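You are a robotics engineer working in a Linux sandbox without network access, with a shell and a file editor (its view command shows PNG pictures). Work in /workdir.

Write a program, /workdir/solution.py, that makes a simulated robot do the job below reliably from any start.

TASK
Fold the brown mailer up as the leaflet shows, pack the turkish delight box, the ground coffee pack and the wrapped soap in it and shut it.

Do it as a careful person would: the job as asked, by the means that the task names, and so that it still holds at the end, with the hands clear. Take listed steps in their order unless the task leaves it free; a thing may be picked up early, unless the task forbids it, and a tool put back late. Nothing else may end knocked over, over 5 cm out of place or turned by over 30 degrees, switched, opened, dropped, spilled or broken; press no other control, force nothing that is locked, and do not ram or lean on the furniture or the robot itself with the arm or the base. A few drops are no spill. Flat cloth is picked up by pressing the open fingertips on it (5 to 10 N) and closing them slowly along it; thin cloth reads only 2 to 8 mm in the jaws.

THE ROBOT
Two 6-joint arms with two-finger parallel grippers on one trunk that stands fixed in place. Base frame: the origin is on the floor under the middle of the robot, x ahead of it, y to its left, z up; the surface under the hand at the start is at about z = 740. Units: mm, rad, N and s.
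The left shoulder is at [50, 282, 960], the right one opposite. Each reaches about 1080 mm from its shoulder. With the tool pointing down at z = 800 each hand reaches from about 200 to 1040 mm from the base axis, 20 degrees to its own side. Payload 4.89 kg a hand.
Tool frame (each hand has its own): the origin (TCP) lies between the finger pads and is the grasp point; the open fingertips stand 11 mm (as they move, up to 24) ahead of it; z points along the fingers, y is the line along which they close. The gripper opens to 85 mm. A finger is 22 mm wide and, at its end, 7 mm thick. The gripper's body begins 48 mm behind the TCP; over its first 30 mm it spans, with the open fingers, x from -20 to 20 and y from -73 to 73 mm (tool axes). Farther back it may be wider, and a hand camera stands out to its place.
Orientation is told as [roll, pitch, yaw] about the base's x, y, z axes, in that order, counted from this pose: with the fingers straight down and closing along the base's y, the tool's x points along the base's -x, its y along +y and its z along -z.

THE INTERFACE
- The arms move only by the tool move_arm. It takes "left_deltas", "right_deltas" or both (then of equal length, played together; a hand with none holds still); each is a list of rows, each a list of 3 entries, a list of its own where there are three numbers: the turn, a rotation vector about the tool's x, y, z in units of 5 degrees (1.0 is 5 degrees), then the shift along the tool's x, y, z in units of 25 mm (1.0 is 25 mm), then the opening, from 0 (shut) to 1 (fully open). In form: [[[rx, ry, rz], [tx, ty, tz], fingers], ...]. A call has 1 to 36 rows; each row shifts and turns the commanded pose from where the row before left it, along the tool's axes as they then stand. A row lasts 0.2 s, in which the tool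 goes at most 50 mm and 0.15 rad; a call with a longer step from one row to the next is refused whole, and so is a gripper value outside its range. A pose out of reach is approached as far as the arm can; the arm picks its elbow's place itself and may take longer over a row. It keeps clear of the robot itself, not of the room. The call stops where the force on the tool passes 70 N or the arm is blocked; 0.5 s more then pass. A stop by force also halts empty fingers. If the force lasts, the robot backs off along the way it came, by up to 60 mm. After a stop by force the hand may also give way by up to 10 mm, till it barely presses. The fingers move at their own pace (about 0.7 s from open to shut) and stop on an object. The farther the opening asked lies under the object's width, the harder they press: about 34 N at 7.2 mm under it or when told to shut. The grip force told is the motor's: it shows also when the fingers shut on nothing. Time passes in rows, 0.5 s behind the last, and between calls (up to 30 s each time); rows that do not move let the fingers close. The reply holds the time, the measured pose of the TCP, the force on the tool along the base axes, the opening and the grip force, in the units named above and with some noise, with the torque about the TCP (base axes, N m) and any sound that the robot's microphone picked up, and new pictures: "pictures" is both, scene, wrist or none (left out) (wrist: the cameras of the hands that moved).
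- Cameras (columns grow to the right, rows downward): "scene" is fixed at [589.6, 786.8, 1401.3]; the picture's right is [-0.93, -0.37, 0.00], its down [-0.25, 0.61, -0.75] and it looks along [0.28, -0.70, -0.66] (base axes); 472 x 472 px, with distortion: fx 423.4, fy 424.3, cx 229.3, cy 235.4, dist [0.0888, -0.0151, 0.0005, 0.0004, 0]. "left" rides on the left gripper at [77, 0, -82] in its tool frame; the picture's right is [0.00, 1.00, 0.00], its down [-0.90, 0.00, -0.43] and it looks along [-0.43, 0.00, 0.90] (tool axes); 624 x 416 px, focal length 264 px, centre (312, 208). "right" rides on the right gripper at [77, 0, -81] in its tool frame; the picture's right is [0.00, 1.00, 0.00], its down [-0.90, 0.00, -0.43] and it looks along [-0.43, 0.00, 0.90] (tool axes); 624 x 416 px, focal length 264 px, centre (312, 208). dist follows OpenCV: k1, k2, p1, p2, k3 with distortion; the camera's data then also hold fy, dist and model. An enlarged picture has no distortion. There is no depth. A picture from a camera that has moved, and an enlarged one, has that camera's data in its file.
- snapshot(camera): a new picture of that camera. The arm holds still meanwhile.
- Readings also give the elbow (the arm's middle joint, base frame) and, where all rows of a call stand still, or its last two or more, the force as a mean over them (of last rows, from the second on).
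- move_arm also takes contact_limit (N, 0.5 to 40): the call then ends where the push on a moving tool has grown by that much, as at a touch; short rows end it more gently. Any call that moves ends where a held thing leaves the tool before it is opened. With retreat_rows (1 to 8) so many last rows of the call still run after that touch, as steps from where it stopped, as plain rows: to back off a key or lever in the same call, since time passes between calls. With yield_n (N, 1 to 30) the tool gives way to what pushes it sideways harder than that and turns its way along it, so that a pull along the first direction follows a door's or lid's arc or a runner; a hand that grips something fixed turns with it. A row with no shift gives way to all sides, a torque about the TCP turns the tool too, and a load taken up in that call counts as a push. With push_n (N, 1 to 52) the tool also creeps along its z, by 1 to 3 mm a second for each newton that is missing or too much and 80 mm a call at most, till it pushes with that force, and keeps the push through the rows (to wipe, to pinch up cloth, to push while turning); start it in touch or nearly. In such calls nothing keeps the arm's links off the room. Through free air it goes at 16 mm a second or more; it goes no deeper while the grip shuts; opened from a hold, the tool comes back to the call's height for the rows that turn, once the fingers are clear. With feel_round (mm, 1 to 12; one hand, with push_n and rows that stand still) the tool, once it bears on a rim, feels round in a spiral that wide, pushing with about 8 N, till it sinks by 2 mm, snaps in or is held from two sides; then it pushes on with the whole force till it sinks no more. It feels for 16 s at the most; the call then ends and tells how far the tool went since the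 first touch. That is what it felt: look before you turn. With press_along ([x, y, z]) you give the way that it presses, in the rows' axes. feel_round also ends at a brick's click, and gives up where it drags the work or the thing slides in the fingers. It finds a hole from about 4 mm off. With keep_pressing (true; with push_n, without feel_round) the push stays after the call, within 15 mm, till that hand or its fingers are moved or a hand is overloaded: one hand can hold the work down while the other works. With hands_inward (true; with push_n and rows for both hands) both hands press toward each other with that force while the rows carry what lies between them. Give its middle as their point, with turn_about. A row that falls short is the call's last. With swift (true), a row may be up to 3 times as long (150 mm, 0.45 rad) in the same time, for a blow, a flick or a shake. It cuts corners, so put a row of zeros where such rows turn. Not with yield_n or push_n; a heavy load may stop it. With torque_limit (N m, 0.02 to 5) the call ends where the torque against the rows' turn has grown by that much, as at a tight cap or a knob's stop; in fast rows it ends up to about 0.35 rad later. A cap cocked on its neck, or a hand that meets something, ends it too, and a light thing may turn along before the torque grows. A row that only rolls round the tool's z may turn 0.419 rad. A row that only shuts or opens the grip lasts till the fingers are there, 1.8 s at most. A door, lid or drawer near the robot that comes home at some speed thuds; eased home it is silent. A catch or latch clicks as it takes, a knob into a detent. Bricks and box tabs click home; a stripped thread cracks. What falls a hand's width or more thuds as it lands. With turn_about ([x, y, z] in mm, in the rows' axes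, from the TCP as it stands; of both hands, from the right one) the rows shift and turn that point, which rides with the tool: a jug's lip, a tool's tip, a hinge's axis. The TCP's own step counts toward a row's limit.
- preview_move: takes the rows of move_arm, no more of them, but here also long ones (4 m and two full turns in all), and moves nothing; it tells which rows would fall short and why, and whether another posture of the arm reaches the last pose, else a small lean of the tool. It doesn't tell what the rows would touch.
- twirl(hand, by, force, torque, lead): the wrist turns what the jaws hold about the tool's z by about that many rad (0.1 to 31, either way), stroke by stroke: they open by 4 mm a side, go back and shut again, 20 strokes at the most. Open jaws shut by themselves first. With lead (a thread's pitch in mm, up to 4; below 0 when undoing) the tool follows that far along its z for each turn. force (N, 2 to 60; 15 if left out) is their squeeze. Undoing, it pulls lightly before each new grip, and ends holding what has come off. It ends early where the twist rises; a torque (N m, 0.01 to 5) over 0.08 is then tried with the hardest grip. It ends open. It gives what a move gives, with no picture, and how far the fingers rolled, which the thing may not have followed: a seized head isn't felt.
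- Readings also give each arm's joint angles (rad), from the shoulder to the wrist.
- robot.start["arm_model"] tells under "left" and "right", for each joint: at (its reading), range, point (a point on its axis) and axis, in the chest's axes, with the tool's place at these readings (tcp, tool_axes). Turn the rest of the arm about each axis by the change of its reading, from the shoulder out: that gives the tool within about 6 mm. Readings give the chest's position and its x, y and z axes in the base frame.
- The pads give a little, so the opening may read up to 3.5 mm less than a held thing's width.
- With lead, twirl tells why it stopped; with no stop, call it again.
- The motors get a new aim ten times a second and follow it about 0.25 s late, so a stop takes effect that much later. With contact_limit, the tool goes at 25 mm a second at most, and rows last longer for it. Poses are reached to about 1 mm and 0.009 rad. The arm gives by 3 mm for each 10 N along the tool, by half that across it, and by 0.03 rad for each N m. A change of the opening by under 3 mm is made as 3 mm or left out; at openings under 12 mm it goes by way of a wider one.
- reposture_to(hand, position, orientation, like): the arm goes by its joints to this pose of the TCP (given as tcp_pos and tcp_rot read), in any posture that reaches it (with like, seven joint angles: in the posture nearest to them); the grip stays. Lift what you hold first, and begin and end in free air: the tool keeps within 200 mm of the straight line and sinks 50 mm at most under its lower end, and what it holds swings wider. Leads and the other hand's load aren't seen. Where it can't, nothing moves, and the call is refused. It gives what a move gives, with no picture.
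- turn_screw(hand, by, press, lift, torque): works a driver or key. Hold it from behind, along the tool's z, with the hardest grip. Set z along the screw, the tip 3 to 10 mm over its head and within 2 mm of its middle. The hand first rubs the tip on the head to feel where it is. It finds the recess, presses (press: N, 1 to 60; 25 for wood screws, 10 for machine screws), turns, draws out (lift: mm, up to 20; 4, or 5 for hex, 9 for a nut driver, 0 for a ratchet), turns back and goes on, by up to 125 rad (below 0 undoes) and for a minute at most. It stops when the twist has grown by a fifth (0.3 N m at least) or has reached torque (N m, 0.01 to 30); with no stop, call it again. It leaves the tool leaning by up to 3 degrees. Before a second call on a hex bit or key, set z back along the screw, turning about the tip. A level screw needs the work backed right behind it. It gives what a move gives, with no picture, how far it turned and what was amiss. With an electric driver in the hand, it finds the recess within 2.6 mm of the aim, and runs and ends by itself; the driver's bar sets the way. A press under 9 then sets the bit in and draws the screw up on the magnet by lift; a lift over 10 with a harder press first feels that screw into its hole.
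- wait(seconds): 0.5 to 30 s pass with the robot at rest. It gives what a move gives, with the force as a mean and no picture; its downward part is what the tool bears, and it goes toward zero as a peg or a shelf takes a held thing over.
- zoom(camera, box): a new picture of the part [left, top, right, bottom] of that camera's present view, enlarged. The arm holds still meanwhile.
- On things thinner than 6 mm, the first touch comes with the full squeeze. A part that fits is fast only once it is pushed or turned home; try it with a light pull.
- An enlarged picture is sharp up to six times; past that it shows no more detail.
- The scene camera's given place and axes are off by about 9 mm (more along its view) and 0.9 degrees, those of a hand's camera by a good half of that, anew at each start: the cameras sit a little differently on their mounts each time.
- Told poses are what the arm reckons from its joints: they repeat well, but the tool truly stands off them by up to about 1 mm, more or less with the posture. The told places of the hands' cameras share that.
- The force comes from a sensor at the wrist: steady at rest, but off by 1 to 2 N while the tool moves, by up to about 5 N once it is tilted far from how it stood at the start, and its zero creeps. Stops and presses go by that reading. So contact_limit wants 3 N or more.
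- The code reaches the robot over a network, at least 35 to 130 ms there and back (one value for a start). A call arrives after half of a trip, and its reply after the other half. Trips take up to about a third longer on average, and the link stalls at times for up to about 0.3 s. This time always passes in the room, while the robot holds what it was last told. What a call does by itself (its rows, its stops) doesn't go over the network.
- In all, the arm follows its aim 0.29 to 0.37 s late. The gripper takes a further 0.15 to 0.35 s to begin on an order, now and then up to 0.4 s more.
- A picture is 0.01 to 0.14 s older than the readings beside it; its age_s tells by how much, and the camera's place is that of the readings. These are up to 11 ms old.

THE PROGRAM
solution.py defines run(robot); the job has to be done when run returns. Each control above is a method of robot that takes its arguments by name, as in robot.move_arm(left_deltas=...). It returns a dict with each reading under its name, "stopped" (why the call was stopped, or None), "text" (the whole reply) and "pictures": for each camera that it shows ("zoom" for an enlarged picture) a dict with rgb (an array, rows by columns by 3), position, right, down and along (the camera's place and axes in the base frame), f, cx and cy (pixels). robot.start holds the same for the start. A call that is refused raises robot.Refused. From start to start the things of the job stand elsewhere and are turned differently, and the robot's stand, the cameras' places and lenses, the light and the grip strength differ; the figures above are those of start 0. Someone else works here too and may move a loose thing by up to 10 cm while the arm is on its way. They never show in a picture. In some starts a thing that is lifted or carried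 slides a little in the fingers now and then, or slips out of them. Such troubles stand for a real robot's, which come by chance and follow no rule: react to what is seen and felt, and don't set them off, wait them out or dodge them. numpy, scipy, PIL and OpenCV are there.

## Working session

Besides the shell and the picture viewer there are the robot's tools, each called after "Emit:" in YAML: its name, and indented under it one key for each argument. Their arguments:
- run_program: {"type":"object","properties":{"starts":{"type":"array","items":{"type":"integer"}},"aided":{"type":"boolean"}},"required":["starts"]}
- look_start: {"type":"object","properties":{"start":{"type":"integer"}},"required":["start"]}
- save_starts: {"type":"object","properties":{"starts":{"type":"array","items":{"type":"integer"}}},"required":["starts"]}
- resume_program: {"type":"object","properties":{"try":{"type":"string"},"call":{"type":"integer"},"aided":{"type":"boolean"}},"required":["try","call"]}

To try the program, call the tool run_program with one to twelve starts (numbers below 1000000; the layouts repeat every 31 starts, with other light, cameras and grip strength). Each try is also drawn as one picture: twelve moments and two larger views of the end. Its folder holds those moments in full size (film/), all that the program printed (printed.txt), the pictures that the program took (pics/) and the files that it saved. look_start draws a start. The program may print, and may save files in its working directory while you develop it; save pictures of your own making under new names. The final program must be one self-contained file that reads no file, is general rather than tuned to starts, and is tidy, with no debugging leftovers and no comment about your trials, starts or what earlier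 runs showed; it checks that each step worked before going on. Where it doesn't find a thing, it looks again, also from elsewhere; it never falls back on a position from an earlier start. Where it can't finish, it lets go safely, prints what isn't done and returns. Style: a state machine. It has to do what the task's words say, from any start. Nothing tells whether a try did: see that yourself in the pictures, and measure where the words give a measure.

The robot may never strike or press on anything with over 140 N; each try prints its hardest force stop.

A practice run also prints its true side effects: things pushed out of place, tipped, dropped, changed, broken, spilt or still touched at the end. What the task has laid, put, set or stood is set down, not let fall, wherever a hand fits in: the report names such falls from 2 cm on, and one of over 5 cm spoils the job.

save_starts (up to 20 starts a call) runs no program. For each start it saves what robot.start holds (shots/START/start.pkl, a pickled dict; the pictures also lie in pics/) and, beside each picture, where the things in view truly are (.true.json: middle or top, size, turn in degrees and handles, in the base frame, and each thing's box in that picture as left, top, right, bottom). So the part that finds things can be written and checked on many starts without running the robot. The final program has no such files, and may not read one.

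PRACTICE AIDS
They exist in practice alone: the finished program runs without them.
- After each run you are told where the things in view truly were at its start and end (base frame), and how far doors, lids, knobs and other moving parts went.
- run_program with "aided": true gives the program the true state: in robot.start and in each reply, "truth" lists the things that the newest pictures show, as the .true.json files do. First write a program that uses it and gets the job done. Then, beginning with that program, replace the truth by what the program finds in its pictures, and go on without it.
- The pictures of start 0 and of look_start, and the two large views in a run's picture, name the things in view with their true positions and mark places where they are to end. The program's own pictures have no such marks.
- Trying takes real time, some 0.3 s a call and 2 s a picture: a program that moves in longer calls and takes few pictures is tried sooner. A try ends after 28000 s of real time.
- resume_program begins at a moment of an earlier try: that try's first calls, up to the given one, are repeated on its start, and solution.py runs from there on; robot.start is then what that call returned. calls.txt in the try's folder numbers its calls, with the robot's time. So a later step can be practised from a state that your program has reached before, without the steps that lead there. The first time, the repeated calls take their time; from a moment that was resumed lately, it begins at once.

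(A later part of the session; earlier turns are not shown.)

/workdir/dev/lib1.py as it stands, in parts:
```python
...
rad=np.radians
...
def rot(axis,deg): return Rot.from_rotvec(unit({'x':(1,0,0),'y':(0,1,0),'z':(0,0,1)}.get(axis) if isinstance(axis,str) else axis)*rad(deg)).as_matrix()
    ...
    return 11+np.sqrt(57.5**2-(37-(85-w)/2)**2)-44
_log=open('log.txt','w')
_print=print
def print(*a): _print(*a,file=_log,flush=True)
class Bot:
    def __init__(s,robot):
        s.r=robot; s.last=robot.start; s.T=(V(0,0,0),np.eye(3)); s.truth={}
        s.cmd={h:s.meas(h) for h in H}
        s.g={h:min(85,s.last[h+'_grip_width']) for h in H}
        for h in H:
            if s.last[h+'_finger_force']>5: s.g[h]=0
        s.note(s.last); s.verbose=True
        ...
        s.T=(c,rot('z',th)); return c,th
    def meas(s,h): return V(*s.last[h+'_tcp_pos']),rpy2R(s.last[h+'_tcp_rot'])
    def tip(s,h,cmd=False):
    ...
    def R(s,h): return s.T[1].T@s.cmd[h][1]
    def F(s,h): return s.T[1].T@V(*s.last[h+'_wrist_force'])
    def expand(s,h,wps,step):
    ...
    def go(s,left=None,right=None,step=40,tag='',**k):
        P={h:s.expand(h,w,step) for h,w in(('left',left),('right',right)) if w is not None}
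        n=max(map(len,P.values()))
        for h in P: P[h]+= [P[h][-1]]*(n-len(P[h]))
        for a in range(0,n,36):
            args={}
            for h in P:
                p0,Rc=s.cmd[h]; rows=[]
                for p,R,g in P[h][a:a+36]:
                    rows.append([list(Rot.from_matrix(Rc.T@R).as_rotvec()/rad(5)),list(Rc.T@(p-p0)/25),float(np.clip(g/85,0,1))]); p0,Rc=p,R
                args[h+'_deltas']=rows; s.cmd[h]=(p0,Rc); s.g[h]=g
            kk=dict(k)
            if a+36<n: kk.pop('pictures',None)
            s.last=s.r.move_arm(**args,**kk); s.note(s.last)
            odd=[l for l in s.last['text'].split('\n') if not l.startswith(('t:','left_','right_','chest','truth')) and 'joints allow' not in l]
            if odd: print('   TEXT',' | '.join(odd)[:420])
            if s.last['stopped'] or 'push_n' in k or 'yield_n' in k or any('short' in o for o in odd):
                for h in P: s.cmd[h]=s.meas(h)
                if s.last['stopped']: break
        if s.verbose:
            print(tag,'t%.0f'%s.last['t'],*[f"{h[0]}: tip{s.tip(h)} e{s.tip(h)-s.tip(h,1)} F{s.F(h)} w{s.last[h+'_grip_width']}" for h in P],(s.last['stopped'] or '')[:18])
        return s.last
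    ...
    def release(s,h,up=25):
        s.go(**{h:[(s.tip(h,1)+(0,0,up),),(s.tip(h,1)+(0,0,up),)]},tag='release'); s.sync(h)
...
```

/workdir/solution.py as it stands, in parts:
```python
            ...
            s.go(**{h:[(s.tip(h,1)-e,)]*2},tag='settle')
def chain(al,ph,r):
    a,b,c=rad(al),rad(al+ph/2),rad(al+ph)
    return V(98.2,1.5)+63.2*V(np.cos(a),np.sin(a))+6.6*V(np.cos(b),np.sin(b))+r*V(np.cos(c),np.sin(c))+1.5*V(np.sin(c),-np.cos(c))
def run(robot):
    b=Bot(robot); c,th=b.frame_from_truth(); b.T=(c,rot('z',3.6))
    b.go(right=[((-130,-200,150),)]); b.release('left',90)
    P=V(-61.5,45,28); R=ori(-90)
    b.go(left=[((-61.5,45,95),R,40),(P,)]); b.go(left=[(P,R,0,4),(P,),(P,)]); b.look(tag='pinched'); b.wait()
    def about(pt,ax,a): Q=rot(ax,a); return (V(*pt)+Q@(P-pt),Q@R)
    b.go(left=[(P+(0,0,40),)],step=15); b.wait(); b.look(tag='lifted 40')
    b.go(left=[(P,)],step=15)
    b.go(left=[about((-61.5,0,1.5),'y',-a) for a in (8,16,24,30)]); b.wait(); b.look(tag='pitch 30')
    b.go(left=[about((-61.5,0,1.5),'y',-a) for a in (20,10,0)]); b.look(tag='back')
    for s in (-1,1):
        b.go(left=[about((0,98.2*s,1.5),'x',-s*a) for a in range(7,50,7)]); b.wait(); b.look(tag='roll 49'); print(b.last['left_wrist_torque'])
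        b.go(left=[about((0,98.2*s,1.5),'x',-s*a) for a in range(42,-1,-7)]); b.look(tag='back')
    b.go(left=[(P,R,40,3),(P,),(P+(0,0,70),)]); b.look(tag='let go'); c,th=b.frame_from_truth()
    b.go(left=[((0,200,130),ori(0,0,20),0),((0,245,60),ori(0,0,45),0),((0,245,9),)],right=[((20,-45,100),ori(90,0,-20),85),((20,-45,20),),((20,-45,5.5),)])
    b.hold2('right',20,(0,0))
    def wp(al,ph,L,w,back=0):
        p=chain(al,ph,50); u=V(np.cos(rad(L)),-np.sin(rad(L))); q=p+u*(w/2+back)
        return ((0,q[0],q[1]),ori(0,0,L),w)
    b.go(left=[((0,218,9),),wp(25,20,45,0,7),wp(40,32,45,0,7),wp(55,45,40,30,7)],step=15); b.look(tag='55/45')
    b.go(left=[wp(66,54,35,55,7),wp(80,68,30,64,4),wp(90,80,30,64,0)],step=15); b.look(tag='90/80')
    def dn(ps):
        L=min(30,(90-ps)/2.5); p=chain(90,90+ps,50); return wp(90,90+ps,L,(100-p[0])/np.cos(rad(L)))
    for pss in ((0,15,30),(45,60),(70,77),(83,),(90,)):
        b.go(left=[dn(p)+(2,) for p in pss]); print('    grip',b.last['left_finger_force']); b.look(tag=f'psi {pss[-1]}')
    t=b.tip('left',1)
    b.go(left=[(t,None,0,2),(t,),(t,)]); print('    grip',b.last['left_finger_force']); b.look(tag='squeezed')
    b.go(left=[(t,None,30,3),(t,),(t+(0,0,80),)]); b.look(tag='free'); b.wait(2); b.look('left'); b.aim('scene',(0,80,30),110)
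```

View /workdir/m.png

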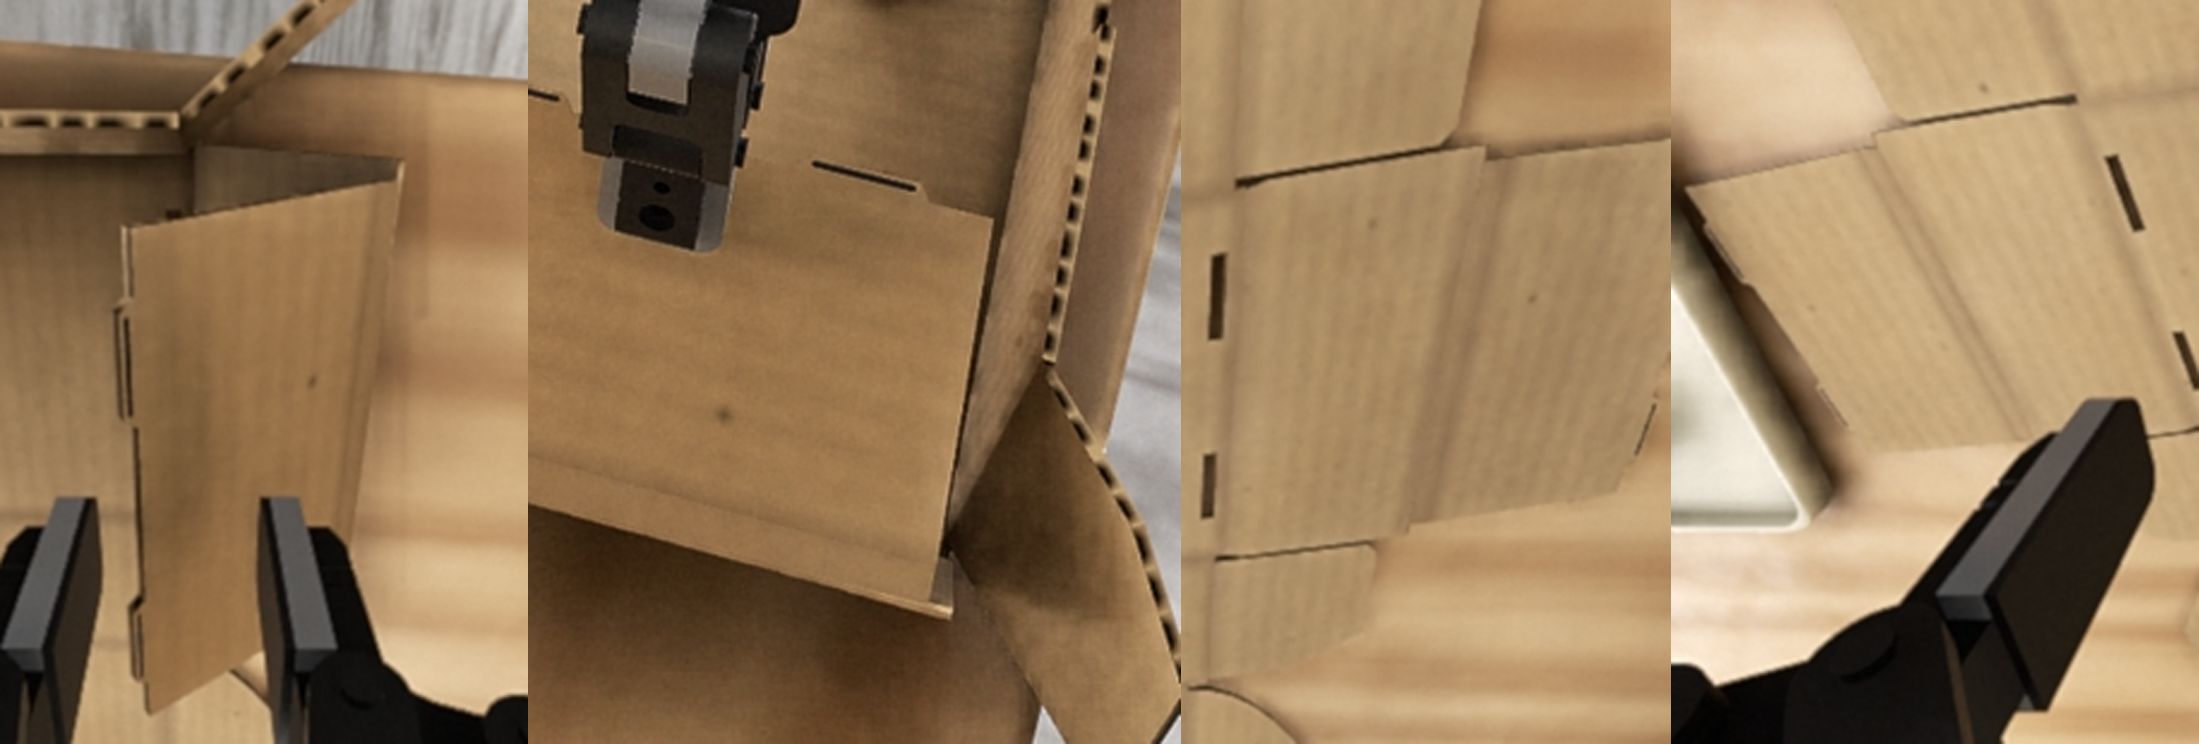

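```bash
mkdir -p /workdir/dev && cd /workdir && cat > dev/rep.py <<'E'
"""Local stand-in for the simulated robot (my own approximate model), for designing moves."""
import numpy as np, mujoco, cv2, pickle
from scipy.spatial.transform import Rotation as Rot
from scipy.spatial import ConvexHull
R0=np.diag([-1.,1.,-1.]); H=('left','right'); rad=np.radians; deg=np.degrees
def V(*a): return np.array(a,float)
def rect(x0,x1,y0,y1): return [(x0,y0),(x1,y0),(x1,y1),(x0,y1)]
def panels():
    P={}
    base=[rect(-61.5,61.5,-89.35,89.35)]
    for s in (1,-1):
        base+=[rect(-61.5,61.5,93.85*s,98.2*s),rect(-61.5,-45,89.35*s,93.85*s),rect(-21,21,89.35*s,93.85*s),rect(45,61.5,89.35*s,93.85*s)]
    P['base']=(None,(0,0),None,0,base)
    P['FW']=('base',(-61.5,0),(0,1,0),190,[rect(-124.3,-61.5,-95,95)])
    P['BW']=('base',(61.5,0),(0,-1,0),190,[rect(61.5,124.6,-95,95)])
    P['LID']=('BW',(124.6,0),(0,-1,0),175,[rect(124.6,243.5,-87.3,87.3)])
    P['TF']=('LID',(243.5,0),(0,-1,0),168,[[(243.5,-84),(288,-80),(297,-76),(300,-68),(300,68),(297,76),(288,80),(243.5,84)]])
    ear=[(3,0),(3,53),(6,56),(42,56),(55,36),(61,0)]
    wing=[(126,87.3),(126,95),(128,103),(135,114),(150,127),(176,143),(216,143),(238,87.3)]
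    for s,n in((1,'L'),(-1,'R')):
        ax=(s,0,0)
        P[n+'FE']=('FW',(0,95*s),ax,58,[[(-61.5-h,s*(95+d)) for h,d in ear]])
        P[n+'BE']=('BW',(0,95*s),ax,58,[[(61.5+h,s*(95+d)) for h,d in ear]])
        P[n+'OW']=('base',(0,98.2*s),ax,126,[rect(-63,63,98.2*s,161.4*s)])
        P[n+'WT']=(n+'OW',(0,161.4*s),ax,116,[rect(-58,58,161.4*s,168*s)])
        P[n+'IW']=(n+'WT',(0,168*s),ax,116,[rect(-58,58,168*s,229.3*s),rect(-43,-23,229.3*s,232*s),rect(23,43,229.3*s,232*s)])
        P[n+'LW']=('LID',(0,87.3*s),ax,112,[[(x,y*s) for x,y in wing]])
    return P
PAN=panels()
def ahead(w): return 11+np.sqrt(57.5**2-(37-(85-w)/2)**2)-44
def f(v): return ' '.join('%.6g'%x for x in np.ravel(v))
def arm_points(h,p,R):
    "shoulder, elbow, wrist points of the UR arm, and the share of its reach in use"
    s=1 if h=='left' else -1; B=V(60,420*s,960); W=p-242*R[:,2]; d=(W-B)[:2]; r=np.linalg.norm(d)
    a=np.arctan2(d[1],d[0])+s*np.arcsin(min(1,134/r)); u=V(np.cos(a),np.sin(a),0); n=V(-u[1],u[0],0)
    a5=np.cross(R[:,2],n); sing=np.linalg.norm(a5); a5/=sing
    P5=W-100*a5; P4=P5+s*127*n; q=V((P4-B)@u,P4[2]-B[2]); D=np.linalg.norm(q)
    c=np.clip((425**2+D*D-391**2)/(2*425*D),-1,1); e=np.arctan2(q[1],q[0])+np.arccos(c)
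    E=B+425*(u*np.cos(e)+V(0,0,1)*np.sin(e))-7*s*n
    x6=a5; roll=np.arctan2(np.cross(-x6,R[:,0])@R[:,2],-x6@R[:,0])
    return dict(B=B,E=E,P4=P4,P5=P5,W=W,reach=D/815,roll=deg(roll),sing=sing,n=n*s,a5=a5)
def arm_caps(h,p,R):
    A=arm_points(h,p,R); z=R[:,2]
    return A,[(A['B']-138*A['n'],A['E']-131*A['n'],56),(A['E'],A['E']-131*A['n'],58),(A['E'],A['P4'],42),(A['P4']-20*0*A['n'],A['P5'],42),(A['P5']-22*A['a5'],A['W'],42),(A['W']-22*z,A['W']+90*z,41)]
def segdist(a,b,c,d):
    t=np.linspace(0,1,25)[:,None]; P=a+(b-a)*t; u=d-c; s=np.clip((P-c)@u/(u@u),0,1)[:,None]
    return np.linalg.norm(P-(c+u*s),axis=1).min()
def build(edge,tray,goods,mu_f,dt):
    assets=[]; 
    def prism(name,pts3): assets.append(f'<mesh name="{name}" vertex="{f(np.array(pts3)/1000)}"/>'); return name
    def body(n):
        par,hp,ax,L,polys=PAN[n]; o=V(*hp); po=V(*PAN[par][1]) if par else o
        x=f'<body name="{n}" pos="{f(np.r_[o-po,0]/1000)}">'
        x+='<freejoint name="box"/>' if par is None else f'<joint name="{n}" axis="{f(ax)}" armature="{2e-7*L}" damping="{2.5e-5*L}" frictionloss="{0.06e-3*L}"/>'
        for i,pl in enumerate(polys):
            q=np.array(pl,float)-o
            if len(q)==4: x+=f'<geom class="card" name="{n}_{i}" type="box" pos="{f(np.r_[q.mean(0),0]/1000)}" size="{f(np.r_[np.ptp(q,axis=0)/2,1.5]/1000)}"/>'
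            else: x+=f'<geom class="card" name="{n}_{i}" type="mesh" mesh="{prism(n+str(i),[(a,b,z) for a,b in q for z in(-1.5,1.5)])}"/>'
        return x+''.join(body(k) for k in PAN if PAN[k][0]==n)+'</body>'
    hands=eq=act=mocap=''
    for k,h in enumerate(H):
        ct=f'contype="{2<<k}" conaffinity="{1|(4>>k)}"'
        x=f'<body name="{h}" gravcomp="1"><inertial pos="0 0 0" mass="2" diaginertia="0.02 0.02 0.02"/>'
        for i,a in enumerate(np.eye(3)): x+=f'<joint name="{h}{i}" type="slide" axis="{f(a)}" stiffness="{3300 if i==2 else 6000}" damping="200"/>'
        x+=f'<joint name="{h}r" type="ball" stiffness="33" damping="1.6"/>'
        G=lambda nm,rest:f'<geom class="hand" {ct} name="{h}.{nm}" {rest}/>'
        x+=G('palm','type="box" pos="0 0 -0.076" size="0.030 0.0375 0.012"')+G('body','type="cylinder" pos="0 0 -0.113" size="0.0385 0.035"')
        x+=G('cam','type="box" pos="0.086 0 -0.093" size="0.014 0.014 0.016"')+G('stalk','type="box" pos="0.058 0 -0.106" size="0.024 0.009 0.005"')+G('pack','type="box" pos="-0.045 0 -0.1025" size="0.011 0.02 0.0225"')
        for s,n in((1,'a'),(-1,'b')):
            for l,hx,ht,hl in(('link',19.5,5,33),('coup',11,5,27),('drv',17,7,21)): x+=G(l+n,f'type="box" size="{f(V(hx,ht,hl)/1000)}" pos="0 0 -0.06"')
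            x+=f'<body name="{h}{n}" gravcomp="1"><inertial pos="0 0 0" mass="0.15" diaginertia="1e-5 1e-5 1e-5"/><joint name="{h}{n}y" type="slide" axis="0 {s} 0" damping="40" range="0 0.0427" solreflimit="0.003 1"/><joint name="{h}{n}z" type="slide" axis="0 0 1"/>'
            pad=[(a,s*b,z) for b in(0,7) for a,z in((-11,-37.5),(11,-37.5),(-11,-3),(11,-3),(-8,0),(8,0))]
            x+=G('pad'+n,f'type="box" pos="0 {s*0.0035} -0.01875" size="0.011 0.0035 0.01875"')
            x+=G('carrier'+n,f'type="mesh" mesh="{prism(h+n+"c",[(a,s*b,z) for a in(-7.5,7.5) for b,z in((7,-6),(11,-7),(13.5,-32),(7,-32))])}"')
            x+=G('foll'+n,f'type="mesh" mesh="{prism(h+n+"f",[(a,s*b,z) for a in(-13.5,13.5) for b,z in((7,-31),(14,-31),(31,-47),(27,-57),(2,-49),(2,-38))])}"')+'</body>'
            q=np.linspace(0,42.7,30); c=np.polyfit(q/1000,ahead(2*q)/1000,4)[::-1]
            eq+=f'<joint joint1="{h}{n}z" joint2="{h}{n}y" polycoef="{f(c)}" solref="0.003 1" solimp="0.99 0.999 0.001"/>'
        eq+=f'<joint joint1="{h}ay" joint2="{h}by" solref="0.003 1" solimp="0.99 0.999 0.001"/>'
        act+=f'<position name="{h}" joint="{h}ay" kp="18900" forcerange="-68 68"/>'
        hands+=x+'</body>'
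        for i,(L,r) in enumerate(((425,56),(131,58),(391,42),(127,42),(122,42),(112,41))):
            mocap+=f'<body name="{h}arm{i}" mocap="true"><geom name="{h}.arm{i}" type="capsule" size="{r/1000} {L/2000}" contype="8" conaffinity="16" rgba="0.6 0.7 0.8 1"/></body>'
    things=''
    for n,(c,yaw,size,col) in goods.items():
        things+=f'<body name="{n}" pos="{f(V(*c)/1000)}" euler="0 0 {yaw}"><freejoint name="{n}"/><geom name="{n}" type="box" size="{f(V(*size)/2000)}" mass="0.08" friction="0.6" rgba="{f(col)} 1"/></body>'
    tr=f'<body pos="{f(V(*tray,740)/1000)}"><geom name="tray" type="box" pos="0 0 0.002" size="0.125 0.13 0.002" rgba="0.9 0.9 0.8 1"/>'
    for i,(a,b) in enumerate(((1,0),(-1,0),(0,1),(0,-1))): tr+=f'<geom name="trayrim{i}" type="box" pos="{0.122*a} {0.127*b} 0.007" size="{0.003 if a else 0.125} {0.003 if b else 0.13} 0.007" rgba="0.9 0.9 0.8 1"/>'
    box=body('base')
    return f'''<mujoco><option timestep="{dt}" integrator="implicitfast" cone="elliptic" impratio="5" noslip_iterations="0"><flag midphase="disable"/></option>
<default><geom solref="0.003 1" solimp="0.98 0.998 0.001" friction="0.45"/><default class="card"><geom density="170" conaffinity="17" contype="17" rgba="0.8 0.62 0.38 1"/></default><default class="hand"><geom friction="{mu_f} 0.005" condim="4" mass="0" rgba="0.3 0.3 0.32 1"/></default></default>
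<asset>{"".join(assets)}</asset><worldbody><geom name="table" type="box" pos="{edge/1000+0.35} 0.1 0.72" size="0.35 0.65 0.02" rgba="0.75 0.8 0.7 1"/>{tr}</body>{box}{hands}{mocap}{things}</worldbody>
<equality>{eq}</equality><actuator>{act}</actuator></mujoco>'''
GOODS={'delight':((710,-120,755),-90,(85,52,22),(0.95,0.6,0.7)),'coffee':((775,-215,754),-90,(70,45,20),(0.35,0.2,0.15)),'soap':((835,-115,754),-90,(60,42,20),(0.5,0.8,0.5))}
class Refused(Exception): pass
class Robot:
    Refused=Refused
    def __init__(s,c=(773,206),th=9,edge=575,tray=(770,-165),goods=GOODS,mu_f=0.6,dt=0.001,angles=None,spring=0.44,seed=0,bias=0.0):
        s.m=m=mujoco.MjModel.from_xml_string(build(edge,tray,goods,mu_f,dt)); s.d=d=mujoco.MjData(m); s.edge=edge; s.spring=spring; s.goods=list(goods)
        s.names=[n for n in PAN if n!='base']; s.jid=np.array([m.joint(n).id for n in s.names]); s.qa=m.jnt_qposadr[s.jid]
        s.ty=np.array([0.81e-3*PAN[n][3] for n in s.names]); s.rest=np.zeros(len(s.names)); s.mx=np.zeros(len(s.names))
        s.box=m.joint('box').qposadr[0]; d.qpos[s.box:s.box+7]=[c[0]/1000,c[1]/1000,0.7415,np.cos(rad(th)/2),0,0,np.sin(rad(th)/2)]
        for n,(a,mx) in (angles or {}).items(): i=s.names.index(n); d.qpos[s.qa[i]]=rad(a); s.rest[i]=a; s.mx[i]=mx
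        s.cmd={'left':(V(649,240,975),R0.copy()),'right':(V(623,-182,995),R0.copy())}; s.g={h:85. for h in H}; s.gc=dict(s.g)
        rng=np.random.default_rng(seed); s.bias={h:rng.normal(0,1,3)*bias for h in H}
        s.ha={h:m.joint(h+'0').qposadr[0] for h in H}; s.fa={h:m.joint(h+'ay').qposadr[0] for h in H}
        s.lk={h:[[m.geom(f'{h}.{l}{n}').id for l in('link','coup','drv')] for n in 'ab'] for h in H}
        for h in H:
            for g in np.ravel(s.lk[h]): m.geom_sameframe[g]=0
            s.aim(h,*s.cmd[h]); a=s.ha[h]; d.qpos[a:a+7]=m.qpos_spring[a:a+7]
            for n in 'ab': a=m.joint(h+n+'y').qposadr[0]; d.qpos[a:a+2]=(0.0425,0.011)
        s.lastw={h:-1 for h in H}; s.n=int(round(0.01/dt)); s.frames=[]; s.film=None; s.notes={}; s.press={h:0. for h in H}; s.calls=0
        s.arms(); s.run(0.1); s.start=s.reply()
    def aim(s,h,p,R):
        a=s.ha[h]; s.m.qpos_spring[a:a+3]=(p+s.bias[h])/1000; q=np.zeros(4); mujoco.mju_mat2Quat(q,np.ascontiguousarray(R).ravel()); s.m.qpos_spring[a+3:a+7]=q
    def pose(s,h):
        a=s.ha[h]; R=np.zeros(9); mujoco.mju_quat2Mat(R,s.d.qpos[a+3:a+7].copy()); return s.d.qpos[a:a+3]*1000-s.bias[h],R.reshape(3,3)
    def width(s,h): return s.d.qpos[s.fa[h]]*2000
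    def force(s,h):
        F=np.zeros(3); c6=np.zeros(6); m,d=s.m,s.d; root=m.body(h).id
        for i in range(d.ncon):
            c=d.contact[i]; a,b=m.body_rootid[m.geom_bodyid[c.geom]]==root
            if a!=b: mujoco.mj_contactForce(m,d,i,c6); F+=(1 if b else -1)*c.frame.reshape(3,3).T@c6[:3]
        return F
    def links(s,h):
        w=s.width(h)
        if abs(w-s.lastw[h])<0.2: return
        s.lastw[h]=w; w=np.clip(w,0,85.4); t=ahead(w); A=V(13.2,-77.5); B=V(w/2+7.5,t-44.5); C=V(w/2+25.5,t-51); D=V(30.6,-83.5)
        v=C-D; L=np.linalg.norm(v); e=np.arctan2(v[1],v[0])-np.arccos(np.clip((31.7**2+L*L-47.6**2)/(2*31.7*L),-1,1)); E=D+31.7*V(np.cos(e),np.sin(e))
        for sg,ids in zip((1,-1),s.lk[h]):
            for g,(a,b) in zip(ids,((A,B),(E,C),(D,E))):
                mid=(a+b)/2000; u=b-a; an=-np.arctan2(sg*u[0],u[1]); s.m.geom_pos[g]=(0,sg*mid[0],mid[1]); s.m.geom_quat[g]=(np.cos(an/2),np.sin(an/2),0,0)
    def note(s,k,v):
        if v>s.notes.get(k,-1e9): s.notes[k]=v
    def arms(s):
        C={}
        for h in H:
            p,R=s.pose(h); A,caps=arm_caps(h,p,R); C[h]=caps[2:]+[(p-140*R[:,2],p-60*R[:,2],40)]
            if A['reach']>0.985: s.note(h+' REACH',A['reach'])
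            if abs(A['roll'])>168: s.note(h+' ROLL',abs(A['roll']))
            if A['sing']<0.3: s.note(h+' SINGULAR',1-A['sing'])
            for i,(a,b,r) in enumerate(caps):
                k=s.m.body(f'{h}arm{i}').mocapid[0]; s.d.mocap_pos[k]=(a+b)/2000; q=np.zeros(4); mujoco.mju_quatZ2Vec(q,b-a); s.d.mocap_quat[k]=q
                for e in(a,b):
                    if e[0]+r>s.edge and e[2]-r<770: s.note(h+' ARM LOW',770-e[2]+r)
        gap=min(segdist(a,b,c,d)-r-q for a,b,r in C['left'] for c,d,q in C['right'])
        if gap<20: s.note('ARMS NEAR',-gap)
    def tick(s):
        m,d=s.m,s.d; a=deg(d.qpos[s.qa]); s.mx=np.maximum(s.mx,np.abs(a)); S=np.maximum(9,np.minimum(s.spring*s.mx+4+np.minimum(6,s.mx/10),s.mx))
        up=np.where(s.rest>=0,S,np.minimum(S,33)); dn=np.where(s.rest<=0,S,np.minimum(S,33))
        s.rest=np.clip(s.rest,a-up,a+dn); m.qpos_spring[s.qa]=rad(s.rest); m.jnt_stiffness[s.jid]=s.ty/rad(S)
        for i,h in enumerate(H):
            s.gc[h]+=np.clip(s.g[h]-s.gc[h],-1.25,1.25); d.ctrl[i]=(s.gc[h] if s.gc[h]>0.01 else -8)/2000; s.links(h)
        mujoco.mj_step(m,d,s.n)
    def survey(s):
        m,d=s.m,s.d; c6=np.zeros(6); acc={}
        for i in range(d.ncon):
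            n=sorted(m.geom(g).name.split('_')[0] for g in d.contact[i].geom)
            if '.' in n[0]+n[1]:
                mujoco.mj_contactForce(m,d,i,c6); n=[x.replace('left.','l.').replace('right.','r.') for x in n]; k='/'.join(sorted(n,key=lambda x:'.' not in x)); acc[k]=acc.get(k,0)+c6[0]
        for k,v in acc.items():
            if v>0.15: s.note(k,v)
    def run(s,T,target=None,stop=None):
        n=max(1,int(round(T/0.01))); a=dict(s.cmd)
        rv={h:Rot.from_matrix(a[h][1].T@target[h][1]).as_rotvec() for h in target or {}}
        for i in range(1,n+1):
            for h in rv:
                s.cmd[h]=(a[h][0]+(target[h][0]-a[h][0])*i/n,a[h][1]@Rot.from_rotvec(rv[h]*i/n).as_matrix()); s.aim(h,s.cmd[h][0]-(0,0,s.press[h]),s.cmd[h][1])
            if rv and i%4==0: s.arms()
            s.tick()
            if i%5==0:
                s.survey()
                if stop and stop(): return True
            if s.film and s.d.time>=s.film[1]: s.film[1]=s.d.time+s.film[0]; s.shot()
    def move_arm(s,left_deltas=None,right_deltas=None,pictures=None,contact_limit=None,push_n=None,keep_pressing=False,press_along=None):
        rows={h:r for h,r in zip(H,(left_deltas,right_deltas)) if r is not None}; n=len(next(iter(rows.values()))); why=None; s.calls+=1
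        for h,r in rows.items():
            if len(r)!=n or not 1<=n<=36 or any(np.linalg.norm(x[0])*rad(5)>(0.419 if abs(x[0][0])+abs(x[0][1])<1e-6 else 0.15) or np.linalg.norm(x[1])>2 or not 0<=x[2]<=1 for x in r): raise Refused('rows')
            if not push_n and s.press[h]: s.cmd[h]=(s.cmd[h][0]-(0,0,s.press[h]),s.cmd[h][1]); s.press[h]=0
        F0={h:s.force(h) for h in rows}
        for i in range(n):
            T=0.2; tg={}
            for h,r in rows.items():
                p,R=s.cmd[h]; tg[h]=(p+R@(V(*r[i][1])*25),R@Rot.from_rotvec(V(*r[i][0])*rad(5)).as_matrix())
                if abs(r[i][2]*85-s.g[h])>1 and np.linalg.norm(r[i][0])+np.linalg.norm(r[i][1])<1e-6: T=max(T,abs(r[i][2]*85-s.width(h))/125)
                s.g[h]=r[i][2]*85
                if contact_limit: T=max(T,np.linalg.norm(r[i][1]))
                if push_n: s.press[h]+=np.clip((push_n-s.force(h)[2])*0.2,-3,3)
            lim=contact_limit or 70
            if s.run(T,tg,lambda:any(np.linalg.norm(s.force(h)-(F0[h] if contact_limit else 0))>lim for h in rows)):
                why='contact' if contact_limit else 'force'
                if not contact_limit: s.note('FORCE STOP',70)
                for h in rows: s.cmd[h]=s.pose(h); s.aim(h,*s.cmd[h])
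                break
        s.run(0.3); return s.reply(why)
    def wait(s,seconds): s.run(min(seconds,0.5)); return s.reply()
    def boxpose(s):
        q=s.d.qpos[s.box:s.box+7]; return q[:3]*1000,Rot.from_quat(np.r_[q[4:],q[3]]).as_matrix()
    def angles(s): return dict(zip(s.names,deg(s.d.qpos[s.qa])))
    def state(s):
        p,R=s.boxpose()
        return f'({p[0]:.1f},{p[1]:.1f},{p[2]-741.5:.1f}) th{deg(np.arctan2(R[1,0],R[0,0])):.1f} tilt{deg(np.arccos(min(1,R[2,2]))):.0f} '+' '.join(f'{k}={v:.0f}' for k,v in s.angles().items() if abs(v)>2)
    def report(s):
        t=' '.join(f'{k}:{v:.2f}' if 'REACH' in k else f'{k}:{v:.0f}' for k,v in s.notes.items()); s.notes={}; return t
    def reply(s,why=None):
        r=dict(t=s.d.time,stopped=why,text='',pictures={})
        for i,h in enumerate(H):
            p,R=s.pose(h); r.update({h+'_tcp_pos':p,h+'_tcp_rot':Rot.from_matrix(R@R0).as_euler('xyz'),h+'_wrist_force':s.force(h),h+'_wrist_torque':np.zeros(3),h+'_grip_width':round(s.width(h),1),h+'_finger_force':max(0,-s.d.actuator_force[i]/2)})
        return r
    def save(s,fn): pickle.dump(dict(q=s.d.qpos.copy(),v=s.d.qvel.copy(),t=s.d.time,**{k:getattr(s,k) for k in('rest','mx','cmd','g','gc','press')}),open(fn,'wb'))
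    def load(s,fn):
        D=pickle.load(open(fn,'rb')); s.d.qpos[:]=D.pop('q'); s.d.qvel[:]=D.pop('v'); s.d.time=D.pop('t'); s.__dict__.update(D)
        for h in H: s.aim(h,s.cmd[h][0]-(0,0,s.press[h]),s.cmd[h][1])
        s.arms(); s.run(0.05); s.start=s.reply(); s.notes={}
    def faces(s):
        if not hasattr(s,'_F'):
            m=s.m; s._F=[]
            for g in range(m.ngeom):
                t=m.geom_type[g]; z=m.geom_size[g]
                if t==6: v=np.array([(a,b,c) for a in(-1,1) for b in(-1,1) for c in(-1,1)])*z
                elif t==7: i=m.geom_dataid[g]; v=m.mesh_vert[m.mesh_vertadr[i]:][:m.mesh_vertnum[i]].astype(float)
                else:
                    an=np.arange(10)*np.pi/5; rings=[(1,z[1]),(1,-z[1])]+([(.6,z[1]+.8*z[0]),(.6,-z[1]-.8*z[0])] if t==3 else [])
                    v=np.array([(k*z[0]*np.cos(a),k*z[0]*np.sin(a),hh) for a in an for k,hh in rings])
                hull=ConvexHull(v*1000); fs={}
                for e,sx in zip(hull.equations,hull.simplices): fs.setdefault(tuple(np.round(e[:3],2)+0),[e,set()])[1].update(sx)
                s._F.append((v*1000,[(e,list(ix)) for e,ix in fs.values()]))
        return s._F
    def render(s,az,el,centre,half,size=(420,360),skip=()):
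        W,Hh=size; a,e=rad(az),rad(el); back=V(np.cos(a)*np.cos(e),np.sin(a)*np.cos(e),np.sin(e)); right=V(-np.sin(a),np.cos(a),0); A=np.array([right,np.cross(right,back),-back]); k=W/2/half
        img=np.full((Hh,W,3),255,np.uint8); Z=np.full((Hh,W),1e9); ID=np.zeros((Hh,W),int); fid=0
        for g,(v,fs) in enumerate(s.faces()):
            if any(x in s.m.geom(g).name for x in skip): continue
            R=A@s.d.geom_xmat[g].reshape(3,3); q=(v@R.T+A@(s.d.geom_xpos[g]*1000-centre))*k+(W/2,Hh/2,0)
            for eq,ix in fs:
                n=R@eq[:3]
                if n[2]>-0.02: continue
                pts=q[ix]; x0,y0=np.maximum(0,np.floor(pts[:,:2].min(0))).astype(int); x1,y1=np.minimum((W,Hh),np.ceil(pts[:,:2].max(0))+1).astype(int)
                if x0>=x1 or y0>=y1: continue
                mk=np.zeros((y1-y0,x1-x0),np.uint8); cv2.fillConvexPoly(mk,cv2.convexHull(np.round((pts[:,:2]-(x0,y0))*16).astype(np.int32)),1,shift=4)
                z=np.clip(pts[0,2]-(n[0]*(np.arange(x0,x1)-pts[0,0])[None]+n[1]*(np.arange(y0,y1)-pts[0,1])[:,None])/n[2],pts[:,2].min(),pts[:,2].max())
                mk=(mk>0)&(z<Z[y0:y1,x0:x1]); Z[y0:y1,x0:x1][mk]=z[mk]; fid+=1; ID[y0:y1,x0:x1][mk]=fid
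                img[y0:y1,x0:x1][mk]=s.m.geom_rgba[g,2::-1]*255*(0.62+0.38*max(0,n@V(-.4,-.6,-.69)))
        ed=(ID!=np.roll(ID,1,0))|(ID!=np.roll(ID,1,1)); img[ed]=img[ed]*0.6
        return img
    view=dict(views=((200,30),),half=260,off=(30,0,70),skip=())
    def shot(s,tag=''):
        mujoco.mj_kinematics(s.m,s.d); p,R=s.boxpose(); v=s.view
        for az,el in v['views']:
            im=s.render(az,el,V(p[0],p[1],740)+v['off'],v['half'],skip=v['skip']); cv2.putText(im,f'{s.d.time:.1f} {tag}',(3,14),0,0.5,(200,0,200),1); s.frames.append(im)
    def montage(s,fn,cols=4):
        F=s.frames+[np.zeros_like(s.frames[0])]*(-len(s.frames)%cols); cv2.imwrite(fn,np.vstack([np.hstack(F[i:i+cols]) for i in range(0,len(F),cols)])); s.frames=[]
E
cat > dev/t0.py <<'E'
import sys,time; sys.path.insert(0,'dev')
import rep; exec(open('dev/lib1.py').read().replace("def print(*a): _print(*a,file=_log,flush=True)","").replace("open('log.txt','w')","None"))
r=rep.Robot(c=(671,216),th=3.6,angles=dict(FW=(88,161),LFE=(-40,77),RFE=(-40,77)))
def look(s,*a,tag='',**k): print('   ',tag,r.state(),'|',r.report()); r.shot(tag)
Bot.look=look; Bot.aim=look
def fft(s):
    p,R=r.boxpose(); p[2]=740; th=np.degrees(np.arctan2(R[1,0],R[0,0])); s.T=(p,rot('z',th)); return p,th
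Bot.frame_from_truth=fft
src=open('runs/014_start0/solution.py').read(); exec(src[src.index('def chain'):].replace("b.release('left',90)","pass").replace('(-130,-200,150)','(-130,-330,150)'))
t=time.time(); run(r); print(time.time()-t,r.d.time); r.montage('m.png',5)
E
python3 dev/t0.py | grep -v '^ t\|wait\|grip'
```

```text
   TEXT 
   TEXT 
   TEXT 
    pinched (671.0,216.0,-0.0) th3.6 tilt0 FW=90 LFE=-40 RFE=-40 | l.pada/FW:34 l.padb/FW:34
   TEXT 
    lifted 40 (670.4,216.1,31.4) th3.6 tilt8 FW=82 LFE=-40 RFE=-40 | l.pada/FW:34 l.padb/FW:34
   TEXT 
   TEXT 
    pitch 30 (667.4,215.7,8.6) th3.7 tilt1 FW=60 LFE=-37 RFE=-38 | l.pada/FW:38 l.padb/FW:34
   TEXT 
    back (671.0,215.8,1.4) th3.6 tilt1 FW=89 LFE=-40 RFE=-40 | l.pada/FW:36 l.padb/FW:35
   TEXT 
    roll 49 (674.2,170.5,81.5) th0.3 tilt43 FW=96 LFE=-40 RFE=-64 RBE=18 ROW=33 RWT=5 RIW=4 | l.pada/FW:35 l.padb/FW:34
[0. 0. 0.]
   TEXT 
    back (671.2,212.1,10.1) th3.6 tilt5 FW=91 LFE=-40 LBE=3 LOW=5 RFE=-40 RBE=5 ROW=10 | l.pada/FW:34 l.padb/FW:34
   TEXT 
    roll 49 (666.8,259.2,85.9) th10.7 tilt51 FW=100 LFE=-71 LBE=28 LOW=48 RFE=-40 RBE=5 ROW=11 | l.pada/FW:35 l.padb/FW:34
[0. 0. 0.]
   TEXT 
    back (671.0,215.4,2.4) th3.6 tilt1 FW=89 LFE=-40 LBE=9 LOW=17 RFE=-40 RBE=5 ROW=10 | l.pada/FW:35 l.padb/FW:34
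   TEXT 
    let go (671.0,215.4,-0.0) th3.6 tilt0 FW=88 LFE=-40 LBE=9 LOW=17 RFE=-40 RBE=5 ROW=10 | 
   TEXT 
   TEXT 
hold t27 r: tip[ 20.  -45.    6.5] e[0. 0. 0.] F[ 0.   0.5 20. ] w85.5 
   TEXT 
    55/45 (671.0,215.4,-0.0) th3.6 tilt0 FW=85 LFE=-54 LBE=9 LOW=71 LWT=5 LIW=4 RFE=-40 RBE=5 ROW=10 | r.pada/base:10 r.padb/BW:10 l.carrierb/LIW:1 l.padb/LIW:1
   TEXT 
    90/80 (671.0,215.4,-0.0) th3.6 tilt0 FW=83 LFE=-72 LBE=9 LOW=92 LWT=66 LIW=8 RFE=-40 RBE=5 ROW=10 | r.pada/base:10 r.padb/BW:10 l.padb/LIW:3
   TEXT 
    psi 30 (671.0,215.4,-0.0) th3.6 tilt0 FW=83 LFE=-67 LBE=9 LOW=88 LWT=107 LIW=8 RFE=-40 RBE=5 ROW=10 | r.pada/base:10 r.padb/BW:10 l.padb/LIW:3 l.pada/LOW:5
   TEXT 
    psi 60 (671.0,215.4,-0.0) th3.6 tilt0 FW=83 LFE=-64 LBE=9 LOW=85 LWT=136 LIW=8 RFE=-40 RBE=5 ROW=10 | r.pada/base:10 r.padb/BW:10 l.pada/LOW:10 l.padb/LIW:3
   TEXT 
    psi 77 (671.0,215.3,-0.0) th3.6 tilt0 FW=83 LFE=-63 LBE=9 LOW=84 LWT=149 LIW=7 RFE=-40 RBE=5 ROW=10 | r.pada/base:10 r.padb/BW:10 l.pada/LOW:18 l.padb/LIW:17
   TEXT 
    psi 83 (671.0,215.3,-0.0) th3.6 tilt0 FW=83 LFE=-63 LBE=9 LOW=83 LWT=153 LIW=4 RFE=-40 RBE=5 ROW=10 | r.pada/base:10 r.padb/BW:10 l.pada/LOW:31 l.padb/LIW:42
   TEXT 
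    psi 90 (671.0,215.4,-0.0) th3.6 tilt0 FW=83 LFE=-62 LBE=9 LOW=82 LWT=154 LIW=3 RFE=-40 RBE=5 ROW=10 | r.pada/base:10 r.padb/BW:10 l.pada/LOW:30 l.padb/LIW:49
   TEXT 
    squeezed (671.0,215.4,-0.0) th3.6 tilt0 FW=83 LFE=-61 LBE=9 LOW=81 LWT=154 LIW=4 RFE=-40 RBE=5 ROW=10 | r.pada/base:10 r.padb/BW:10 l.pada/LOW:31 l.padb/LIW:43
   TEXT 
    free (671.0,215.4,-0.0) th3.6 tilt0 FW=86 LFE=-41 LBE=9 LOW=43 LWT=82 RFE=-40 RBE=5 ROW=10 | r.pada/base:10 r.padb/BW:10 l.pada/LOW:31 l.padb/LIW:40
     (671.0,215.4,-0.0) th3.6 tilt0 FW=87 LFE=-40 LBE=9 LOW=43 LWT=82 RFE=-40 RBE=5 ROW=10 | r.pada/base:10 r.padb/BW:10
     (671.0,215.4,-0.0) th3.6 tilt0 FW=87 LFE=-40 LBE=9 LOW=43 LWT=82 RFE=-40 RBE=5 ROW=10 | 
6.873671531677246 39.59999999999841
```

```bash
cd /workdir; sed -i 's/frictionloss="{0.06e-3\*L}"/frictionloss="{0.06e-3*L}" solreffriction="0.002 1" solimpfriction="0.995 0.999 0.001"/' dev/rep.py; sed -i "s/ and 'joints allow' not in l\]/ and 'joints allow' not in l and l]/" dev/lib1.py; python3 dev/t0.py | grep -v '^ t\|wait\|grip' | tail -4
```

```text
    free (670.9,215.3,-0.0) th3.6 tilt0 FW=83 LFE=-43 LBE=9 LOW=44 LWT=83 RFE=-42 RBE=5 ROW=9 | r.pada/base:12 r.padb/BW:12 l.pada/LOW:31 l.padb/LIW:40
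     (670.9,215.3,-0.0) th3.6 tilt0 FW=83 LFE=-43 LBE=9 LOW=44 LWT=83 RFE=-42 RBE=5 ROW=9 | r.pada/base:10 r.padb/BW:10
     (670.9,215.3,-0.0) th3.6 tilt0 FW=83 LFE=-43 LBE=9 LOW=44 LWT=83 RFE=-42 RBE=5 ROW=9 | 
6.893084526062012 39.59999999999841
```

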